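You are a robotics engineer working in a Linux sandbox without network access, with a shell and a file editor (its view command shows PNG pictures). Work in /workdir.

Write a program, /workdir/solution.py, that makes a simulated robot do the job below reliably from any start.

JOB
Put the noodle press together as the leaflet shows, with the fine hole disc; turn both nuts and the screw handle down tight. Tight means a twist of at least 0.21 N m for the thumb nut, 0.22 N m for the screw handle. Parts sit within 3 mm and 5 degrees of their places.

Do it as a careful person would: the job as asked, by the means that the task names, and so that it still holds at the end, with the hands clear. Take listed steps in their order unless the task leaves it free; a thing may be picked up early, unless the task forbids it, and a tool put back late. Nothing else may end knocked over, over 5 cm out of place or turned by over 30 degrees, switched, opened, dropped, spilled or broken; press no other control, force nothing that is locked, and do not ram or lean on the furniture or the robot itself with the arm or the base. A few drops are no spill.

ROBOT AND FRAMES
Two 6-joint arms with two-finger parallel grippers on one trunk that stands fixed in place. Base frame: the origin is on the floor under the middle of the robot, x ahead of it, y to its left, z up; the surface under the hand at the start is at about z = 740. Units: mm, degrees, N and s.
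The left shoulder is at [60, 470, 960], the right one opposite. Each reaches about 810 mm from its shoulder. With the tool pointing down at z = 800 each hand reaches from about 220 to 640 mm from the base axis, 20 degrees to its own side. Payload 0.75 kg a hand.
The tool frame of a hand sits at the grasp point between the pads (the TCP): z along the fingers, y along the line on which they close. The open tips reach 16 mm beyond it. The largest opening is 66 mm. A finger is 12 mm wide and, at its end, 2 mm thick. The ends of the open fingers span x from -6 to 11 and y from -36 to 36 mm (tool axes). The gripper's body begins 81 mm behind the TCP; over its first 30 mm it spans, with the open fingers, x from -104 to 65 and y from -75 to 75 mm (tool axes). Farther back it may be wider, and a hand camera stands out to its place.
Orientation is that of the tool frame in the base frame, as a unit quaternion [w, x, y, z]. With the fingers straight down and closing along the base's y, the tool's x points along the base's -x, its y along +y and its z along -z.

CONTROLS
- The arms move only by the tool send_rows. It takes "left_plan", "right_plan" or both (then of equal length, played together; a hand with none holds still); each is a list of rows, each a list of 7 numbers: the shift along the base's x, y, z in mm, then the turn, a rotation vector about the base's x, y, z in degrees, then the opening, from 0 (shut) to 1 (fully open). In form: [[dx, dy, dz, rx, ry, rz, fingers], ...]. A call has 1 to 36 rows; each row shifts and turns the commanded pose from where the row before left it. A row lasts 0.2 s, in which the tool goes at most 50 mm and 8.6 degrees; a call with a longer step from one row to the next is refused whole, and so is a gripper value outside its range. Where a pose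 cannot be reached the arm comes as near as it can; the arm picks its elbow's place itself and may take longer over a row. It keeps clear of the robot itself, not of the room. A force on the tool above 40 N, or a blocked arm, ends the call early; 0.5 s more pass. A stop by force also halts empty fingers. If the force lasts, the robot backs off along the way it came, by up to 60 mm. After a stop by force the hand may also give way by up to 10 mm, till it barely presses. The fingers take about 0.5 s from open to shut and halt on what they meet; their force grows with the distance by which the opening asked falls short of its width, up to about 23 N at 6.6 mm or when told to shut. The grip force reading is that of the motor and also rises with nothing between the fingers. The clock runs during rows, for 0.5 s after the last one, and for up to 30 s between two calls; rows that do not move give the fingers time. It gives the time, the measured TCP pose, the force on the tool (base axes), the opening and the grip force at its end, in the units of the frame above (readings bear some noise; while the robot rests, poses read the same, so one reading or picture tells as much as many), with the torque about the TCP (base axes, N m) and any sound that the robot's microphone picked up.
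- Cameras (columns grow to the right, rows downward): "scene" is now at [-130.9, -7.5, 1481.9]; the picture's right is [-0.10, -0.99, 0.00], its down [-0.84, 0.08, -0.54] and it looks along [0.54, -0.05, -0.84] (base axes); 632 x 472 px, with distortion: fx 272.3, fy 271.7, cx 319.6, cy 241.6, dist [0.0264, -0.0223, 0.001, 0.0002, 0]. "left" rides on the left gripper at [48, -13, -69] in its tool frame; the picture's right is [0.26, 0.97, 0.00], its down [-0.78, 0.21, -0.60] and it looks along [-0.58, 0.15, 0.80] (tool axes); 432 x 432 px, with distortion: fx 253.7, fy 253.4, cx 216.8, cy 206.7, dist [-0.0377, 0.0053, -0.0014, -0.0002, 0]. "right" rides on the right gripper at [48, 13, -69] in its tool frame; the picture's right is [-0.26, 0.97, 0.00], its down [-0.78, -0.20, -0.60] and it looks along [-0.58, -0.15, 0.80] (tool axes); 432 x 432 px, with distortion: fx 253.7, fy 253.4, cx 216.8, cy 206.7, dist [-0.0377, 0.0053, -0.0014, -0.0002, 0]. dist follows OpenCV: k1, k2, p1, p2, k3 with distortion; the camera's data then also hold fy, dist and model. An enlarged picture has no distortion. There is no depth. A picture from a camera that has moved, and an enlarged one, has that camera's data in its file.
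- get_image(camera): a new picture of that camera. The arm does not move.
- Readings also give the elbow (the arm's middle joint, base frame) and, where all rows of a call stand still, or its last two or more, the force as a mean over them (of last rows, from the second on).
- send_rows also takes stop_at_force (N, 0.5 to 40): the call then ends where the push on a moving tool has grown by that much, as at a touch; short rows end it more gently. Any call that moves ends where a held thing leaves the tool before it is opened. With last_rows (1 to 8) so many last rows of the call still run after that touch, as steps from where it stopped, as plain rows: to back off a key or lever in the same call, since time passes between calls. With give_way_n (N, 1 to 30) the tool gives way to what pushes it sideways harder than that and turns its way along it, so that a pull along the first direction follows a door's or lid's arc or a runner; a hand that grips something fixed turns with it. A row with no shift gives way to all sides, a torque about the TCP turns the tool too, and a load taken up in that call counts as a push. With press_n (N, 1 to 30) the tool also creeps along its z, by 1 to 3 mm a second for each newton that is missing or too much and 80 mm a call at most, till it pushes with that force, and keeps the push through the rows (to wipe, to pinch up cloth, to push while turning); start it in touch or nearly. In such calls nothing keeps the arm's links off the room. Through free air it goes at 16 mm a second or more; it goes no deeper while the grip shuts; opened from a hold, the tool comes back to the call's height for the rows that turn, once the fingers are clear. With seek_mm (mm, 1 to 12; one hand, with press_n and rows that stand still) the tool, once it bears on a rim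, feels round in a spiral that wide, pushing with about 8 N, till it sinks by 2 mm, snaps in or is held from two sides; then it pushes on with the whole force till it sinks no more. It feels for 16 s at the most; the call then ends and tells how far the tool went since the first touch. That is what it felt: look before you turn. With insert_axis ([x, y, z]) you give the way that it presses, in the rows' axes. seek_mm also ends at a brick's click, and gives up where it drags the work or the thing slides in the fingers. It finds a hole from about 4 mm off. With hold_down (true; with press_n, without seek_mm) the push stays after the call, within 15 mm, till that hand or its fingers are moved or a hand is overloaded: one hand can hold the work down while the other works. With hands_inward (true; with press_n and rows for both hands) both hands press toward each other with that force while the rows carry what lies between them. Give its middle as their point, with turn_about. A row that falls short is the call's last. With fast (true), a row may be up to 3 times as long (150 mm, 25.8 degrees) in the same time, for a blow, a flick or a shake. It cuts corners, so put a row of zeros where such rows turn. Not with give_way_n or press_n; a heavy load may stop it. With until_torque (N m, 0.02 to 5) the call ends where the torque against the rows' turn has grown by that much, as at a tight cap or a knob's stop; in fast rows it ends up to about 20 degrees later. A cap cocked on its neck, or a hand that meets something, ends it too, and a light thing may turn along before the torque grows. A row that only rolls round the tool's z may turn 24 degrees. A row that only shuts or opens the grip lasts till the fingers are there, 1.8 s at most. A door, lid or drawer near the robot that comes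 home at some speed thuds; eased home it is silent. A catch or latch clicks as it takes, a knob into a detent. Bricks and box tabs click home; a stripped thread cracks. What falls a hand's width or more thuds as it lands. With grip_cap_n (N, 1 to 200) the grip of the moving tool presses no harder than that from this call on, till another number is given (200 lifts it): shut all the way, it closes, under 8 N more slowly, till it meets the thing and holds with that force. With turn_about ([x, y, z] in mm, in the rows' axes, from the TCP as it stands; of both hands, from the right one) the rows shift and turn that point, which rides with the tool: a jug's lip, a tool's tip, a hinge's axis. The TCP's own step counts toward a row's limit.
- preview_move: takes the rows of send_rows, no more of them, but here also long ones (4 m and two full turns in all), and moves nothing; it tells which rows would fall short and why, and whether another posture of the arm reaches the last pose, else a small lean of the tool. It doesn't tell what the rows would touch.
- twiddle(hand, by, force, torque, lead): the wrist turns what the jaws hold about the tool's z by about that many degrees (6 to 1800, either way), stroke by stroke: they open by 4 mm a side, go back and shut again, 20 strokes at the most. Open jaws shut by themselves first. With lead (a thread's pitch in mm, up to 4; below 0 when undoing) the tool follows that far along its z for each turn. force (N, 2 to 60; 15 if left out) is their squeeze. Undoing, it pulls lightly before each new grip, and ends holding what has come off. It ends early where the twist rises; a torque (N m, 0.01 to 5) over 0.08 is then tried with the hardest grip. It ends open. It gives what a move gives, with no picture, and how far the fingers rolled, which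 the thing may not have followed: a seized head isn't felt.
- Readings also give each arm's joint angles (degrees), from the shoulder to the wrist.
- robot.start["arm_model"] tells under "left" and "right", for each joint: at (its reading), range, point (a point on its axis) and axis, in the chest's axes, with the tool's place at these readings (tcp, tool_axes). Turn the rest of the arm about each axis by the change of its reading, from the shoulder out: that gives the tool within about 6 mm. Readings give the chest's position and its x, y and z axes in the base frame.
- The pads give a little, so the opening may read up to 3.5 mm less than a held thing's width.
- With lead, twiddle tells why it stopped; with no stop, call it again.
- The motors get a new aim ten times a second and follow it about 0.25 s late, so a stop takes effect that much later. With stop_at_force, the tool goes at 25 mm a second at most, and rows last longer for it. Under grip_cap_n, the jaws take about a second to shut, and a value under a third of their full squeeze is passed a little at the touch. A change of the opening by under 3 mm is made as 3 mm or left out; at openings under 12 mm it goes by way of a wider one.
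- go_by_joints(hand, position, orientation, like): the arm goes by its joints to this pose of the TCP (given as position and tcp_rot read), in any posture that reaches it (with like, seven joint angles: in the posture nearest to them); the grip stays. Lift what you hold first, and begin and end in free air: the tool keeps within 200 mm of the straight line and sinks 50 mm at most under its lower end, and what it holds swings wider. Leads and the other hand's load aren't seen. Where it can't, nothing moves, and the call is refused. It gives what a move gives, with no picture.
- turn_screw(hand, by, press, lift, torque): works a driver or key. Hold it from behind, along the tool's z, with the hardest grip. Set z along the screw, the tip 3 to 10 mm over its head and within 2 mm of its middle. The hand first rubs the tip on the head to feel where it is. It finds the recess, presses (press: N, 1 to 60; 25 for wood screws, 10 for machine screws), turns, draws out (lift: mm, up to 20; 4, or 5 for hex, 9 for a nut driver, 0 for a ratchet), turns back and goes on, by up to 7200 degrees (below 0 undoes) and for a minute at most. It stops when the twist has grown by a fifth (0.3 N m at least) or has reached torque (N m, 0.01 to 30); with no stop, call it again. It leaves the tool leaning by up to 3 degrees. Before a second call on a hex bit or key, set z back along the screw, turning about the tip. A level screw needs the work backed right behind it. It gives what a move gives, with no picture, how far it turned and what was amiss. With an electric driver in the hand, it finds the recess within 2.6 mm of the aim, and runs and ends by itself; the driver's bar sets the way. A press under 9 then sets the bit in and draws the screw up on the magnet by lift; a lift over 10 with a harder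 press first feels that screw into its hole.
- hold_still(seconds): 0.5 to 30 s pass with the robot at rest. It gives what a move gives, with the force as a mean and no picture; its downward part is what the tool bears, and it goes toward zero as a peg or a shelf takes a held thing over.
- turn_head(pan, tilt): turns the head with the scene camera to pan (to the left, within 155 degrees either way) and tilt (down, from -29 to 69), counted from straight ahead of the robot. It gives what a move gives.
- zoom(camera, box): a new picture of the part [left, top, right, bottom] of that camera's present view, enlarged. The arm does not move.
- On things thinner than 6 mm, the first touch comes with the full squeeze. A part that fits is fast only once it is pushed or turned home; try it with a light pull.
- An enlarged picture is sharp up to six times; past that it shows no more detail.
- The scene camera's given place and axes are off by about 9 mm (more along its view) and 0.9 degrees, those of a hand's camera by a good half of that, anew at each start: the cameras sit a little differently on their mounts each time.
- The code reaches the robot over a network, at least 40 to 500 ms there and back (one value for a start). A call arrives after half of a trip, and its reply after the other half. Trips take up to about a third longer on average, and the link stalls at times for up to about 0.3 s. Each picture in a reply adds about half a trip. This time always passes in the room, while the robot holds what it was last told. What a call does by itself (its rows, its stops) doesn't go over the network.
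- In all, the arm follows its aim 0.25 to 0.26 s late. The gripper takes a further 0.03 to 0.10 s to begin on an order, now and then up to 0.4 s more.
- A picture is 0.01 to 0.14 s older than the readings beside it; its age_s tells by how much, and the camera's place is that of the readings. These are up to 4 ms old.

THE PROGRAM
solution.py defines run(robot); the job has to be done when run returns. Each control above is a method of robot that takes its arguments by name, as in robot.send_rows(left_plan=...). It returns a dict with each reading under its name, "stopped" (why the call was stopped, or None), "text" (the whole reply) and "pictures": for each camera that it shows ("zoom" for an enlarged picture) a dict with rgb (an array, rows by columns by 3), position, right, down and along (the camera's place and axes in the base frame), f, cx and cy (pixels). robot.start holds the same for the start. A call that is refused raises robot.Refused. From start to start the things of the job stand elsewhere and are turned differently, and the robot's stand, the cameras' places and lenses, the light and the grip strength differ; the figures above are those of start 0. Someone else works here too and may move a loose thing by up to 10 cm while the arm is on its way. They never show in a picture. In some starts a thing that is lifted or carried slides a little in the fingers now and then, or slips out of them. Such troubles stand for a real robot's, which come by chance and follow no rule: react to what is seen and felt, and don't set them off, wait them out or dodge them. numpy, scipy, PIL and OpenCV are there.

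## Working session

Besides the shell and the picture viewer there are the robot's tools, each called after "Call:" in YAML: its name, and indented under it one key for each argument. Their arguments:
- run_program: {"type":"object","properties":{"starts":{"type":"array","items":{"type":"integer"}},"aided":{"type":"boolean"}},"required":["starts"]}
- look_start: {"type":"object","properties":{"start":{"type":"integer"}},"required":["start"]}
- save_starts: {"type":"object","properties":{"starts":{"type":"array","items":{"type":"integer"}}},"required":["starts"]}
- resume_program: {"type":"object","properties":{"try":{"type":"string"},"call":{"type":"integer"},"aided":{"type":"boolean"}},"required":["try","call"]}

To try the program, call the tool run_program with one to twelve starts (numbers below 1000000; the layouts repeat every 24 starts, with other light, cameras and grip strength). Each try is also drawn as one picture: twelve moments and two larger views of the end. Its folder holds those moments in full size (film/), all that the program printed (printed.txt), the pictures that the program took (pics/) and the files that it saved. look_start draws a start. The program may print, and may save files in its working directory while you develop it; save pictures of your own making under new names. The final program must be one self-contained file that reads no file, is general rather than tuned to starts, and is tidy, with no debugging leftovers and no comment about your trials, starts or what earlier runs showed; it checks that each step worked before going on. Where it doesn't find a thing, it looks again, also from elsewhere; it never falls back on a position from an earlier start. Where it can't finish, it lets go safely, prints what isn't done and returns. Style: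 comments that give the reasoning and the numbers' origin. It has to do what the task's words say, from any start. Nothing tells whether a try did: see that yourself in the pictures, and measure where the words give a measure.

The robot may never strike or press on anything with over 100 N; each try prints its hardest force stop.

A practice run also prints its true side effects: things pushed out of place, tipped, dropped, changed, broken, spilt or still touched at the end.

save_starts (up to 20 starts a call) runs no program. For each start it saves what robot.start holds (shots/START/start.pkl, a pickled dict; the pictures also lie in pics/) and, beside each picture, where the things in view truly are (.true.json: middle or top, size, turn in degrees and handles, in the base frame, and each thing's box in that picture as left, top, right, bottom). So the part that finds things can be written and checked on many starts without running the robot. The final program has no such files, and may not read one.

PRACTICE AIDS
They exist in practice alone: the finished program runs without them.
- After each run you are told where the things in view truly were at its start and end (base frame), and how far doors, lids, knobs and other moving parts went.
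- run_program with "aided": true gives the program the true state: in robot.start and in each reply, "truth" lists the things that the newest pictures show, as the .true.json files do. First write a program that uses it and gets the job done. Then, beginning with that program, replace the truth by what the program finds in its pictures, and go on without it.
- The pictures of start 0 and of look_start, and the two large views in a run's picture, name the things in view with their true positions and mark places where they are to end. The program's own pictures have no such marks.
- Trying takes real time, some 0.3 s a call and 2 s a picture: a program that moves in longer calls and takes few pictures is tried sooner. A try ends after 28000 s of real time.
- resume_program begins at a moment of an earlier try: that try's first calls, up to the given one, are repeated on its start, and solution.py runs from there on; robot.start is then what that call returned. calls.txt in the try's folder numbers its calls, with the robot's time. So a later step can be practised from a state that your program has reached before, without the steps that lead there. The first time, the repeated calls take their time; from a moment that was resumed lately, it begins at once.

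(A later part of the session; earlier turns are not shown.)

```bash
cd /workdir; ls; wc -l src/*
```

```text
dev
pics
runs
shots
solution.py
src
start0
tools
   113 src/10_geom.py
   145 src/20_shape.py
   227 src/30_parts.py
   223 src/40_fit.py
    46 src/50_kin.py
   168 src/55_belief.py
    44 src/60_room.py
   251 src/70_arm.py
    92 src/75_find.py
   249 src/80_rig.py
   387 src/85_plan.py
   304 src/87_handle.py
   121 src/88_thread.py
   330 src/90_job.py
  2700 total
```

```bash
cd /workdir; cat src/00* src/10_geom.py src/20_shape.py src/30_parts.py 2>/dev/null
```

```text
import collections
import contextlib
import functools
import itertools

import cv2
import numpy as np
from scipy.spatial import ConvexHull
from scipy.spatial.distance import cdist
from scipy.spatial.transform import Rotation

UP = np.array([0.0, 0.0, 1.0])
TABLE = 740.0  # height of the work surface, from the task


# ---------------------------------------------------------------- poses (4 x 4, mm and degrees)

def rot(vector):
    return cv2.Rodrigues(np.radians(np.asarray(vector, float)))[0]


def turn_of(matrix):
    return Rotation.from_matrix(matrix[:3, :3]).as_rotvec(degrees=True)


def pose(place=(0, 0, 0), turn=(0, 0, 0)):
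    out = np.eye(4)
    out[:3, :3] = turn if np.ndim(turn) == 2 else rot(turn)
    out[:3, 3] = place
    return out


def upright(x, y, z, yaw=0.0):
    return pose((x, y, z), (0, 0, yaw))


def spun(angle):
    return upright(0, 0, 0, angle)


def inv(t):
    return pose(-t[:3, :3].T @ t[:3, 3], t[:3, :3].T)


def apply(t, points):
    return np.asarray(points, float) @ t[:3, :3].T + t[:3, 3]


def shifted(t, by):
    return pose(t[:3, 3] + by, t[:3, :3])


def turned_about(t, point, turn):
    return pose(point, turn) @ shifted(t, -point)


def rating(option):
    """Options are tuples that begin with their cost or merit."""
    return option[0]


def unit(v):
    v = np.asarray(v, float)
    return v / np.maximum(np.linalg.norm(v, axis=-1, keepdims=True), 1e-12)


def norm(v):
    return float(np.linalg.norm(v))


def wrap(angle, period=360.0):
    return (angle + period / 2) % period - period / 2


def bearing(v):
    return float(np.degrees(np.arctan2(v[1], v[0])))


def yaw_of(t):
    return bearing(t[:3, 0])


def swing(a, b):
    """The least turn that takes direction a to direction b."""
    a, b = unit(a), unit(b)
    axis = np.cross(a, b)
    return unit(axis) * np.degrees(np.arctan2(norm(axis), a @ b))


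def tilt_of(t):
    return norm(swing(t[:3, 2], UP))


def gap(a, b):
    """Shift and turn, in base axes, from pose a to pose b."""
    return np.r_[b[:3, 3] - a[:3, 3], turn_of(b[:3, :3] @ a[:3, :3].T)]


def nudged(t, by):
    return pose(t[:3, 3] + by[:3], rot(by[3:]) @ t[:3, :3])


def lever(arm):
    """Takes a small shift and turn about one point to the same about a point that lies arm farther."""
    out = np.eye(6)
    out[:3, 3:] = np.radians(np.cross(np.eye(3), arm)).T
    return out


def both_turned(t):
    return np.kron(np.eye(2), t[:3, :3])


# ---------------------------------------------------------------- shapes: edges to look for, solids that hide them

class Shape:
    """Edge samples and solids of one rigid thing, in its own frame.

    A sample has a point, a tangent, the normals of the two faces that meet there, the radius by which
    the edge is rounded, and weights for when it shows as an outline and as a crease.
    """

    def __init__(self, step=1.5):
        self.step = step
        self.rows = []
        self.cones = np.zeros((0, 6))
        self.hulls = []
        self.group = 0

    def _add(self, points, tangent, n1, n2, radius, outline, crease, smear=0.0):
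        self.group += 1
        columns = [points, tangent, n1, n2]
        count = len(points)
        extra = [np.broadcast_to(v, count)[:, None] for v in (radius, outline, crease, smear, self.group)]
        self.rows.append(np.hstack([np.broadcast_to(c, (count, 3)) for c in columns] + extra))

    def _along(self, a, b, count=None):
        a, b = np.asarray(a, float), np.asarray(b, float)
        count = count or max(2, int(norm(np.round(b - a)) / self.step))
        return a + (b - a) * ((np.arange(count) + 0.5) / count)[:, None]

    def line(self, a, b, n1, n2, radius=0.0, outline=1.0, crease=0.0):
        self._add(self._along(a, b), unit(np.subtract(b, a)), unit(n1), unit(n2), radius, outline, crease)

    def rod(self, a, b, radius, weight=1.0, smear=0.0):
        """The two outlines of a round rod; smear averages the picture along it, over a thread's pitch."""
        for side in (1, -1):
            self._add(self._along(a, b), side * unit(np.subtract(b, a)), 0, 0, radius, weight, 0, smear)

    def circle(self, at, r, z, n1, n2, outline=1.0, crease=0.0, smear=0.0):
        count = max(12, int(2 * np.pi * round(r) / self.step))
        angle = np.arange(count) * 2 * np.pi / count
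        out = np.c_[np.cos(angle), np.sin(angle), np.zeros(count)]
        normals = [out * n[0] + UP * n[1] for n in (unit(n1), unit(n2))]
        self._add(out * r + (*at, z), np.cross(UP, out), *normals, 0, outline, crease, smear)

    def turned(self, profile, at=(0, 0), closed=False, ribs=0):
        """A lathed solid. The profile runs anticlockwise in (r, z): (r, z, outline weight, crease weight)."""
        corners = np.array([p[:2] for p in profile], float)
        ends = np.roll(corners, -1, 0)
        normals = unit((ends - corners)[:, ::-1] * (1, -1))
        last = len(profile) if closed else len(profile) - 1
        for i, (r, z, outline, crease) in enumerate(profile):
            if (closed or 0 < i < last) and (outline or crease):
                self.circle(at, r, z, normals[i - 1], normals[i], outline, crease, ribs and r * 2 * np.pi / ribs)
            if i < last:
                self.cones = np.vstack([self.cones, (*at, r, z, *ends[i])])

    def solid(self, points):
        self.hulls.append(ConvexHull(np.asarray(points, float)).equations)

    def box(self, low, high, radius=0.0, top=0.0, bottom=1.0, sides=0.0):
        """A box with rounded edges; top and sides weigh its creases, bottom its lower outline."""
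        low, high = np.add(low, radius, dtype=float), np.subtract(high, radius, dtype=float)
        axes = np.eye(3)
        self.hulls.append(np.r_[np.c_[axes, -high], np.c_[-axes, low]])
        for k in range(3):
            i, j = (k + 1) % 3, (k + 2) % 3
            for si, sj in itertools.product((-1, 1), repeat=2):
                a = low.copy()
                a[i], a[j] = (low, high)[si > 0][i], (low, high)[sj > 0][j]
                b = a.copy()
                b[k] = high[k]
                below = k < 2 and a[2] == low[2]
                self.line(a, b, si * axes[i], sj * axes[j], radius, bottom if below else 1.0,
                          sides if k == 2 else 0.0 if below else top)

    def done(self):
        rows = np.vstack(self.rows)
        self.point, self.tangent, self.n1, self.n2 = (rows[:, i:i + 3] for i in (0, 3, 6, 9))
        self.radius, self.outline, self.crease, self.smear, self.group = rows[:, 12:].T
        self.smooth = ~self.n1.any(1)
        low = (self.point - self.radius[:, None]).min(0)
        high = (self.point + self.radius[:, None]).max(0)
        self.middle, self.size = (low + high) / 2, norm(high - low)
        return self

    def edges(self, eye, which=slice(None)):
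        """Where the samples lie as seen from eye, their weights, and a way out of the solid from each."""
        point, n1, n2 = self.point[which], self.n1[which], self.n2[which]
        radius, smooth = self.radius[which], self.smooth[which]
        view = unit(eye - point)
        side = unit(np.cross(self.tangent[which], view))
        side *= np.where(smooth | ((side * (n1 + n2)).sum(1) > 0), 1, -1)[:, None]
        # A sight line grazes a round edge a little before its middle.
        across = np.linalg.norm(np.cross(self.tangent[which], eye - point), axis=1)
        lead = np.clip(radius / np.maximum(across, 1e-6), 0, 0.9)[:, None]
        toward = unit(view - self.tangent[which] * (view * self.tangent[which]).sum(1, keepdims=True))
        side = side * np.sqrt(1 - lead ** 2) + toward * lead
        f1, f2 = (n1 * view).sum(1), (n2 * view).sum(1)
        outline = smooth | (f1 * f2 < 0)
        crease = (f1 > 0.03) & (f2 > 0.03)
        out = np.where(outline[:, None], side, unit(n1 + n2))
        weight = np.where(outline, self.outline[which], np.where(crease, self.crease[which], 0))
        return point + out * radius[:, None], weight, out

    def hides(self, points, eye):
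        """Whether this shape lies between each of the points and the eye (all in its own frame)."""
        ray = eye - points
        hit = np.zeros(len(points), bool)
        with np.errstate(divide="ignore", invalid="ignore"):
            for planes in self.hulls:
                rate = ray @ planes[:, :3].T
                t = -(points @ planes[:, :3].T + planes[:, 3]) / np.where(rate == 0, 1e-12, rate)
                enter = np.where(rate < 0, t, 0).max(1).clip(0)
                hit |= enter < np.where(rate >= 0, t, 1).min(1).clip(None, 1)
            if len(self.cones):
                cx, cy, r0, z0, r1, z1 = self.cones.T
                x, y, z = points[:, :1] - cx, points[:, 1:2] - cy, points[:, 2:]
                dx, dy, dz = ray[:, :1], ray[:, 1:2], ray[:, 2:]
                flat = abs(z1 - z0) < 1e-6
                t = (z0 - z) / dz
                r = np.hypot(x + t * dx, y + t * dy)
                hit |= (flat & (t > 0) & (t < 1) & ((r - r0) * (r - r1) < 0)).any(1)
                slope = np.where(flat, 0, (r1 - r0) / np.where(flat, 1, z1 - z0))
                r, dr = r0 + slope * (z - z0), slope * dz
                a, b, c = dx * dx + dy * dy - dr * dr, x * dx + y * dy - r * dr, x * x + y * y - r * r
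                root = np.sqrt(b * b - a * c)
                for t in ((-b - root) / a, (-b + root) / a):
                    height = z + t * dz
                    hit |= (~flat & (t > 0) & (t < 1) & ((height - z0) * (height - z1) < 0)).any(1)
        return hit


class Balls:
    """A rough outline of an arm, for what it hides."""

    def __init__(self, balls):
        self.balls, self.middle = balls, balls[:, :3].mean(0)
        self.size = 2 * (np.linalg.norm(balls[:, :3] - self.middle, axis=1) + balls[:, 3]).max()

    def hides(self, points, eye):
        ray, centres = points - eye, self.balls[:, :3] - eye
        along = unit(ray) @ centres.T
        within = (centres ** 2).sum(1) - along ** 2 < self.balls[:, 3] ** 2
        return (within & (along > 0) & (along < np.linalg.norm(ray, axis=1)[:, None])).any(1)


# ---------------------------------------------------------------- the things of the job (sizes measured in pictures)

def can(r, z0, z1, x=0.0, wall=np.inf):
    """A block of bulk, for keeping clear: centre, half sizes, corner radius, wall thickness."""
    return x, 0, (z0 + z1) / 2, 0, 0, (z1 - z0) / 2, r, wall


def slab(low, high):
    return (*np.add(low, high) / 2, *np.subtract(high, low) / 2, 0, np.inf)


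def ring_of(r, z, count=8, x=0.0):
    angle = np.arange(count) * 2 * np.pi / count
    return np.c_[x + r * np.cos(angle), r * np.sin(angle), np.full(count, z)]


def grid(xs, ys, zs):
    return np.array(list(itertools.product(xs, ys, zs)), float)


class Kind:
    """A kind of thing: its edges, its bulk, spots that show its colour, the turn after which it looks the same
    (0 for a round thing), how it lies on the table, and by how many degrees it may lie tipped after a fall."""

    def __init__(self, name, shape, bulk, spots, period=0, rest=pose(), falls=()):
        self.name, self.shape, self.spots, self.period, self.rest = name, shape.done(), spots, period, rest
        self.bulk = np.array(bulk, float)
        self.balls = np.vstack([self._skin(*block) for block in self.bulk])
        self.lies = [spun(yaw) @ rest for yaw in range(0, max(period, 1), 6)]
        self.fallen = [spun(yaw) @ self.tipped(angle) for angle in falls for yaw in range(0, 360, 10)]

    def tipped(self, angle):
        turn = pose(turn=(angle, 0, 0))
        x, y, _ = apply(turn, self.shape.middle)
        return shifted(turn, (-x, -y, (self.shape.radius - apply(turn, self.shape.point)[:, 2]).max()))

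    @staticmethod
    def _skin(x, y, z, hx, hy, hz, r, _):
        """Points (as balls of no radius) on the outside of one block."""
        def steps(half):
            return np.linspace(-half, half, int(half / 9) + 2)
        if r:
            points = np.vstack([ring_of(r, h, int(r / 3) + 6) for h in steps(hz)])
        else:
            points = grid(steps(hx), steps(hy), steps(hz))
        return np.c_[points + (x, y, z), np.zeros(len(points))]

    def lying(self, x, y, yaw=0.0):
        return upright(x, y, TABLE, yaw) @ self.rest


BASE_TOP, LEDGE, RING_TOP, BAR_SEAT, NUT_SEAT, BOSS_TOP, STUD_TOP = 14.0, 75.0, 90.0, 190.0, 204.0, 212.0, 220.0
STUD = 75.0  # from the frame's middle to a post
STAND_TOP = 12.0  # each disc is laid out on a stand
HANDLE = (0, 0, 90)  # the middle of the screw's handle, from its tip


def frame_kind():
    s, bulk = Shape(), [slab((-95, -65, 0), (95, 65, BASE_TOP)), can(33, 70, RING_TOP, wall=5)]
    s.box((-95, -65, -1), (95, 65, BASE_TOP), 5.5, bottom=0.5)
    for x in (-STUD, STUD):
        s.rod((x, 0, 21), (x, 0, 190), 7)
        s.rod((x, 0, 191), (x, 0, 218), 3.7, 0.6, 2.5)
        s.turned([(11, 12, 0, 0), (11, 18, 0.3, 0), (7, 20, 0, 0), (7, 190, 1, 0.3), (3.6, 190, 0, 0),
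                  (3.6, 219, 0, 0), (3.3, STUD_TOP, 1, 0.3), (0, STUD_TOP, 0, 0)], (x, 0))
        near, far = sorted(np.sign(x) * np.array([31, 86]))
        s.box((near, -11, 70), (far, 11, 82), 2)
        bulk += [can(7, 12, 190, x), can(4, 190, STUD_TOP, x), can(11, 12, 18, x), slab((near, -11, 70), (far, 11, 82))]
    s.turned([(19, 70, 1, 0), (33, 70, 1, 0), (33, RING_TOP, 1, 0.5), (28.4, RING_TOP, 1, 0.5), (26.3, LEDGE, 0, 0.3),
              (19, LEDGE, 1, 0.3)], closed=True)
    s.rod((0, 0, 70), (0, 0, RING_TOP), 33)
    return Kind("frame", s, bulk, {"green": grid((-85, -45, 0, 45, 85), (-55, -30, 30, 55), [BASE_TOP])}, 180)


def dish_kind():
    s = Shape()
    s.turned([(0, 0, 0, 0), (41.4, 0, 1, 0), (50.35, 16.1, 1, 0), (50.5, 17, 1, 0.5), (47.35, 17, 1, 1),
              (40.6, 1.2, 0, 1), (0, 1.2, 0, 0)])
    return Kind("dish", s, [can(50.3, 0, 17, wall=9)], {"grey": np.r_[ring_of(44, 9, 12), ring_of(20, 1)]})


def disc_kind():
    s = Shape(1.0)
    s.turned([(0, 0, 0, 0), (23.7, 0, 1, 0), (25.5, 1.8, 1, 0), (25.5, 2.4, 1, 0), (24.9, 3, 1, 0), (0, 3, 0, 0)])
    return Kind("disc", s, [can(25.5, 0, 3)], {"brass": ring_of(21.5, 3, 12)})


def stand_kind():
    s = Shape()
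    s.turned([(0, 0, 0, 0), (18, 0, 1, 0), (18, STAND_TOP, 1, 0), (0, STAND_TOP, 0, 0)])
    return Kind("stand", s, [can(18, 0, STAND_TOP)], {})


def barrel_kind():
    s = Shape()
    s.turned([(21.5, 0, 1, 0), (24, 0, 1, 0), (25, 1, 1, 0), (25, 58.5, 1, 0), (23.5, 60, 1, 0), (21.5, 60, 1, 1)],
             closed=True)
    s.rod((0, 0, 2), (0, 0, 58), 25)
    return Kind("barrel", s, [can(25, 0, 60, wall=3.5)], {"brass": np.r_[ring_of(20, 8), ring_of(20, 28)]},
                falls=[90])


def piston_kind():
    s = Shape(1.0)
    s.turned([(0, 0, 0, 0), (19.9, 0, 1, 0), (20.9, 1, 1, 0), (20.9, 19, 1, 0), (19.9, 20, 1, 0), (8.9, 20, 0, 0.4),
              (8.9, 74, 1, 0), (7.9, 75, 1, 0.3), (0, 75, 0, 0)])
    s.rod((0, 0, 2), (0, 0, 18), 20.9)
    s.rod((0, 0, 20), (0, 0, 73), 8.9)
    return Kind("piston", s, [can(20.9, 0, 20), can(8.9, 20, 75)],
                {"grey": np.r_[ring_of(16, 10), grid((0,), (0,), (35, 45, 55, 65))]}, falls=[102])


def bar_kind():
    s = Shape()
    s.box((-92, -15, 0), (92, 15, 14), 0.2, top=0.3, bottom=0.6)
    for x in (-STUD, STUD):
        s.circle((x, 0), 4.75, 14, (0, 1), (-1, 0), 1, 1)
    s.turned([(14, 14, 0, 1), (14, 22, 1, 0.3), (8.4, 22, 1, 0.5), (6.4, 20, 0, 0), (0, 20, 0, 0)])
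    s.rod((0, 0, 15), (0, 0, 21), 14)
    return Kind("bar", s, [slab((-92, -15, 0), (92, 15, 14)), can(14, 14, 22)],
                {"green": grid((-86, -60, -45, -30, 30, 45, 60, 86), (-8, 8), (10,)), "brass": ring_of(11, 22, 6)}, 180)


def nut_kind():
    s = Shape(0.8)
    s.turned([(4.3, 0, 0, 0), (9.6, 0, 1, 0), (9.6, 4.8, 0, 0), (14.83, 4.8, 0.6, 0), (14.83, 14.6, 0.6, 0),
              (13.6, 16, 0.6, 0), (4.3, 16, 1, 1)], closed=True, ribs=18)
    s.rod((0, 0, 5), (0, 0, 14.6), 14.9)
    return Kind("nut", s, [can(15, 4.4, 16), can(9.6, 0, 4.4)], {"brass": ring_of(10, 13)}, falls=[90])


def screw_kind():
    s = Shape(1.0)
    s.box((-31, -9, 81), (31, 9, 99), 6)
    s.turned([(0, 0, 0, 0), (4, 0, 1, 0), (5, 1.5, 0, 0), (5, 57, 0, 0), (11, 57, 1, 0.5), (11, 63, 1, 0.5),
              (7, 63, 0, 0.3), (7, 83, 0, 0)])
    s.rod((0, 0, 3), (0, 0, 55), 5.56, 0.6, 4)
    s.rod((0, 0, 57), (0, 0, 63), 11)
    s.rod((0, 0, 63), (0, 0, 81), 7)
    # Lying, it rests on collar and handle, so its tip points 3 degrees up.
    return Kind("screw", s, [can(6, 0, 57), can(11, 57, 63), can(7, 63, 81), slab((-31, -9, 81), (31, 9, 99))],
                {"red": grid((-24, -12, 0, 12, 24), (0,), (87, 93)), "grey": grid((0,), (0,), (10, 25, 40, 60))},
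                360, pose((0, 60, 14.1), (93, 0, 0)))


def block_kind():
    s = Shape()
    s.box((-20, -20, 0), (20, 20, 58), 0.3, top=0.4, sides=0.3)
    s.circle((0, 0), 7.5, 58, (0, 1), (-1, 0), 1, 1)
    return Kind("block", s, [slab((-20, -20, 0), (20, 20, 58))],
                {"brass": np.r_[ring_of(15, 58), ring_of(15, 12)]}, 90)


def leaflet_kind():
    """The leaning board, in its own plane: its rim, the printed grid and the dark view from above."""
    s = Shape(4.0)
    s.box((-210, 0, -2), (210, 302, 0), top=1.0)
    lines = [((x, 7), (x, 271)) for x in np.linspace(-201, 201, 6)] + [((-201, y), (201, y)) for y in (7, 139, 271)]
    patch = [(123.4, 38.7), (196.3, 38.7), (196.3, 87.8), (123.4, 87.8)]
    for weight, edges in ((0.4, lines), (1.0, zip(patch, patch[1:] + patch[:1]))):
        for a, b in edges:
            s.line((*a, 0), (*b, 0), UP, UP, 0, 0, weight)
    return Kind("leaflet", s, [slab((-210, 0, -25), (210, 302, 0))], {"green": grid((130, 142, 178, 190), (44, 82), (0,))},
                360, pose((0, -94, 1), (61, 0, 0)))


FRAME, DISH, DISC, STAND, BARREL, PISTON, BAR, NUT, SCREW, BLOCK, LEAFLET = (make() for make in (
    frame_kind, dish_kind, disc_kind, stand_kind, barrel_kind, piston_kind, bar_kind, nut_kind, screw_kind,
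    block_kind, leaflet_kind))
LEAFLET.lies = [spun(yaw) @ LEAFLET.rest for yaw in range(-120, -59, 2)]  # it faces the robot


# ---------------------------------------------------------------- the gripper (tool axes)

WIDEST, TIP = 66.0, 16.0


def finger_section(z, opening):
    """x range, inner and outer y of a finger at depth z. The fingers are wedges whose tips meet first."""
    back = TIP - z
    inner = opening / 2 - 0.1 + 0.103 * back
    return -1.8 - 0.371 * back, 8.2 + 0.17 * back, inner, inner + 1.9 + 0.447 * back


def lowest_tip(tool, opening):
    low, high, _, outer = finger_section(TIP, opening)
    return apply(tool, grid((low, high), (-outer, outer), [TIP]))[:, 2].min()


@functools.lru_cache(64)
def jaws(opening):
    """The fingers as the hand's camera sees them."""
    s = Shape(0.7)
    for side in (-1, 1):
        def corner(z, which):
            low, high, inner, outer = finger_section(z, opening)
            x, y = ((high - 0.02 * (TIP - z), inner), (low, inner), (high + 0.02 * (TIP - z) - 0.2, outer), (low, outer))[which]
            return x, side * y, z
        inside, outside, front, back = (0, -side, -0.1), (0, side, 0.35), (1, 0, 0.2), (-1, 0, 0.35)
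        s.line(corner(TIP, 0), corner(-29, 0), inside, front)
        s.line(corner(TIP, 1), corner(-39, 1), inside, back)
        s.line(corner(TIP, 2), corner(-19, 2), outside, front)
        s.line(corner(TIP, 0), corner(TIP, 1), inside, UP)
        s.line(corner(TIP, 0), corner(TIP, 2), front, UP)
        s.solid([corner(z, k) for z in (TIP, -52) for k in range(4)])
        s.solid([corner(z, k) for z in (-36, -75) for k in range(4)]
                + [(30, side * y, -52) for y in finger_section(-52, opening)[2:]])
    return s.done()


@functools.lru_cache(64)
def hand_balls(hand, opening):
    """Balls (x, y, z, radius) that fill the fingers, and those that fill the rest of the hand."""
    fingers = []
    for z in (15, 9, 2, -7, -18, -30, -42, -54, -68):
        low, high, inner, outer = finger_section(max(z, -56), opening)
        r = min((outer - inner) / 2, 1 + (TIP - z) / 4)
        high = 29 if z < -45 else high  # near its root the finger bulges toward the camera
        fingers += [(x, side * (inner + outer) / 2, z, r) for side in (-1, 1)
                    for x in np.linspace(low + 0.7 * r, high - 0.7 * r, 3)]
    body = [(x, y, -95, 17) for x in (-21, 11) for y in np.linspace(-62, 62, 8)]
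    body += [(52, 16 if hand == "right" else -16, -93, 17), (32, 0, -98, 14),  # the hand's camera on its stalk
             (-96, 0, -121, 27), (-80, 0, -138, 27), (-50, 0, -135, 20),  # the housing opposite
             (-8, 0, -130, 38), (0, 0, -165, 33), (0, 0, -200, 38)]
    return np.array(fingers), np.array(body, float)
```

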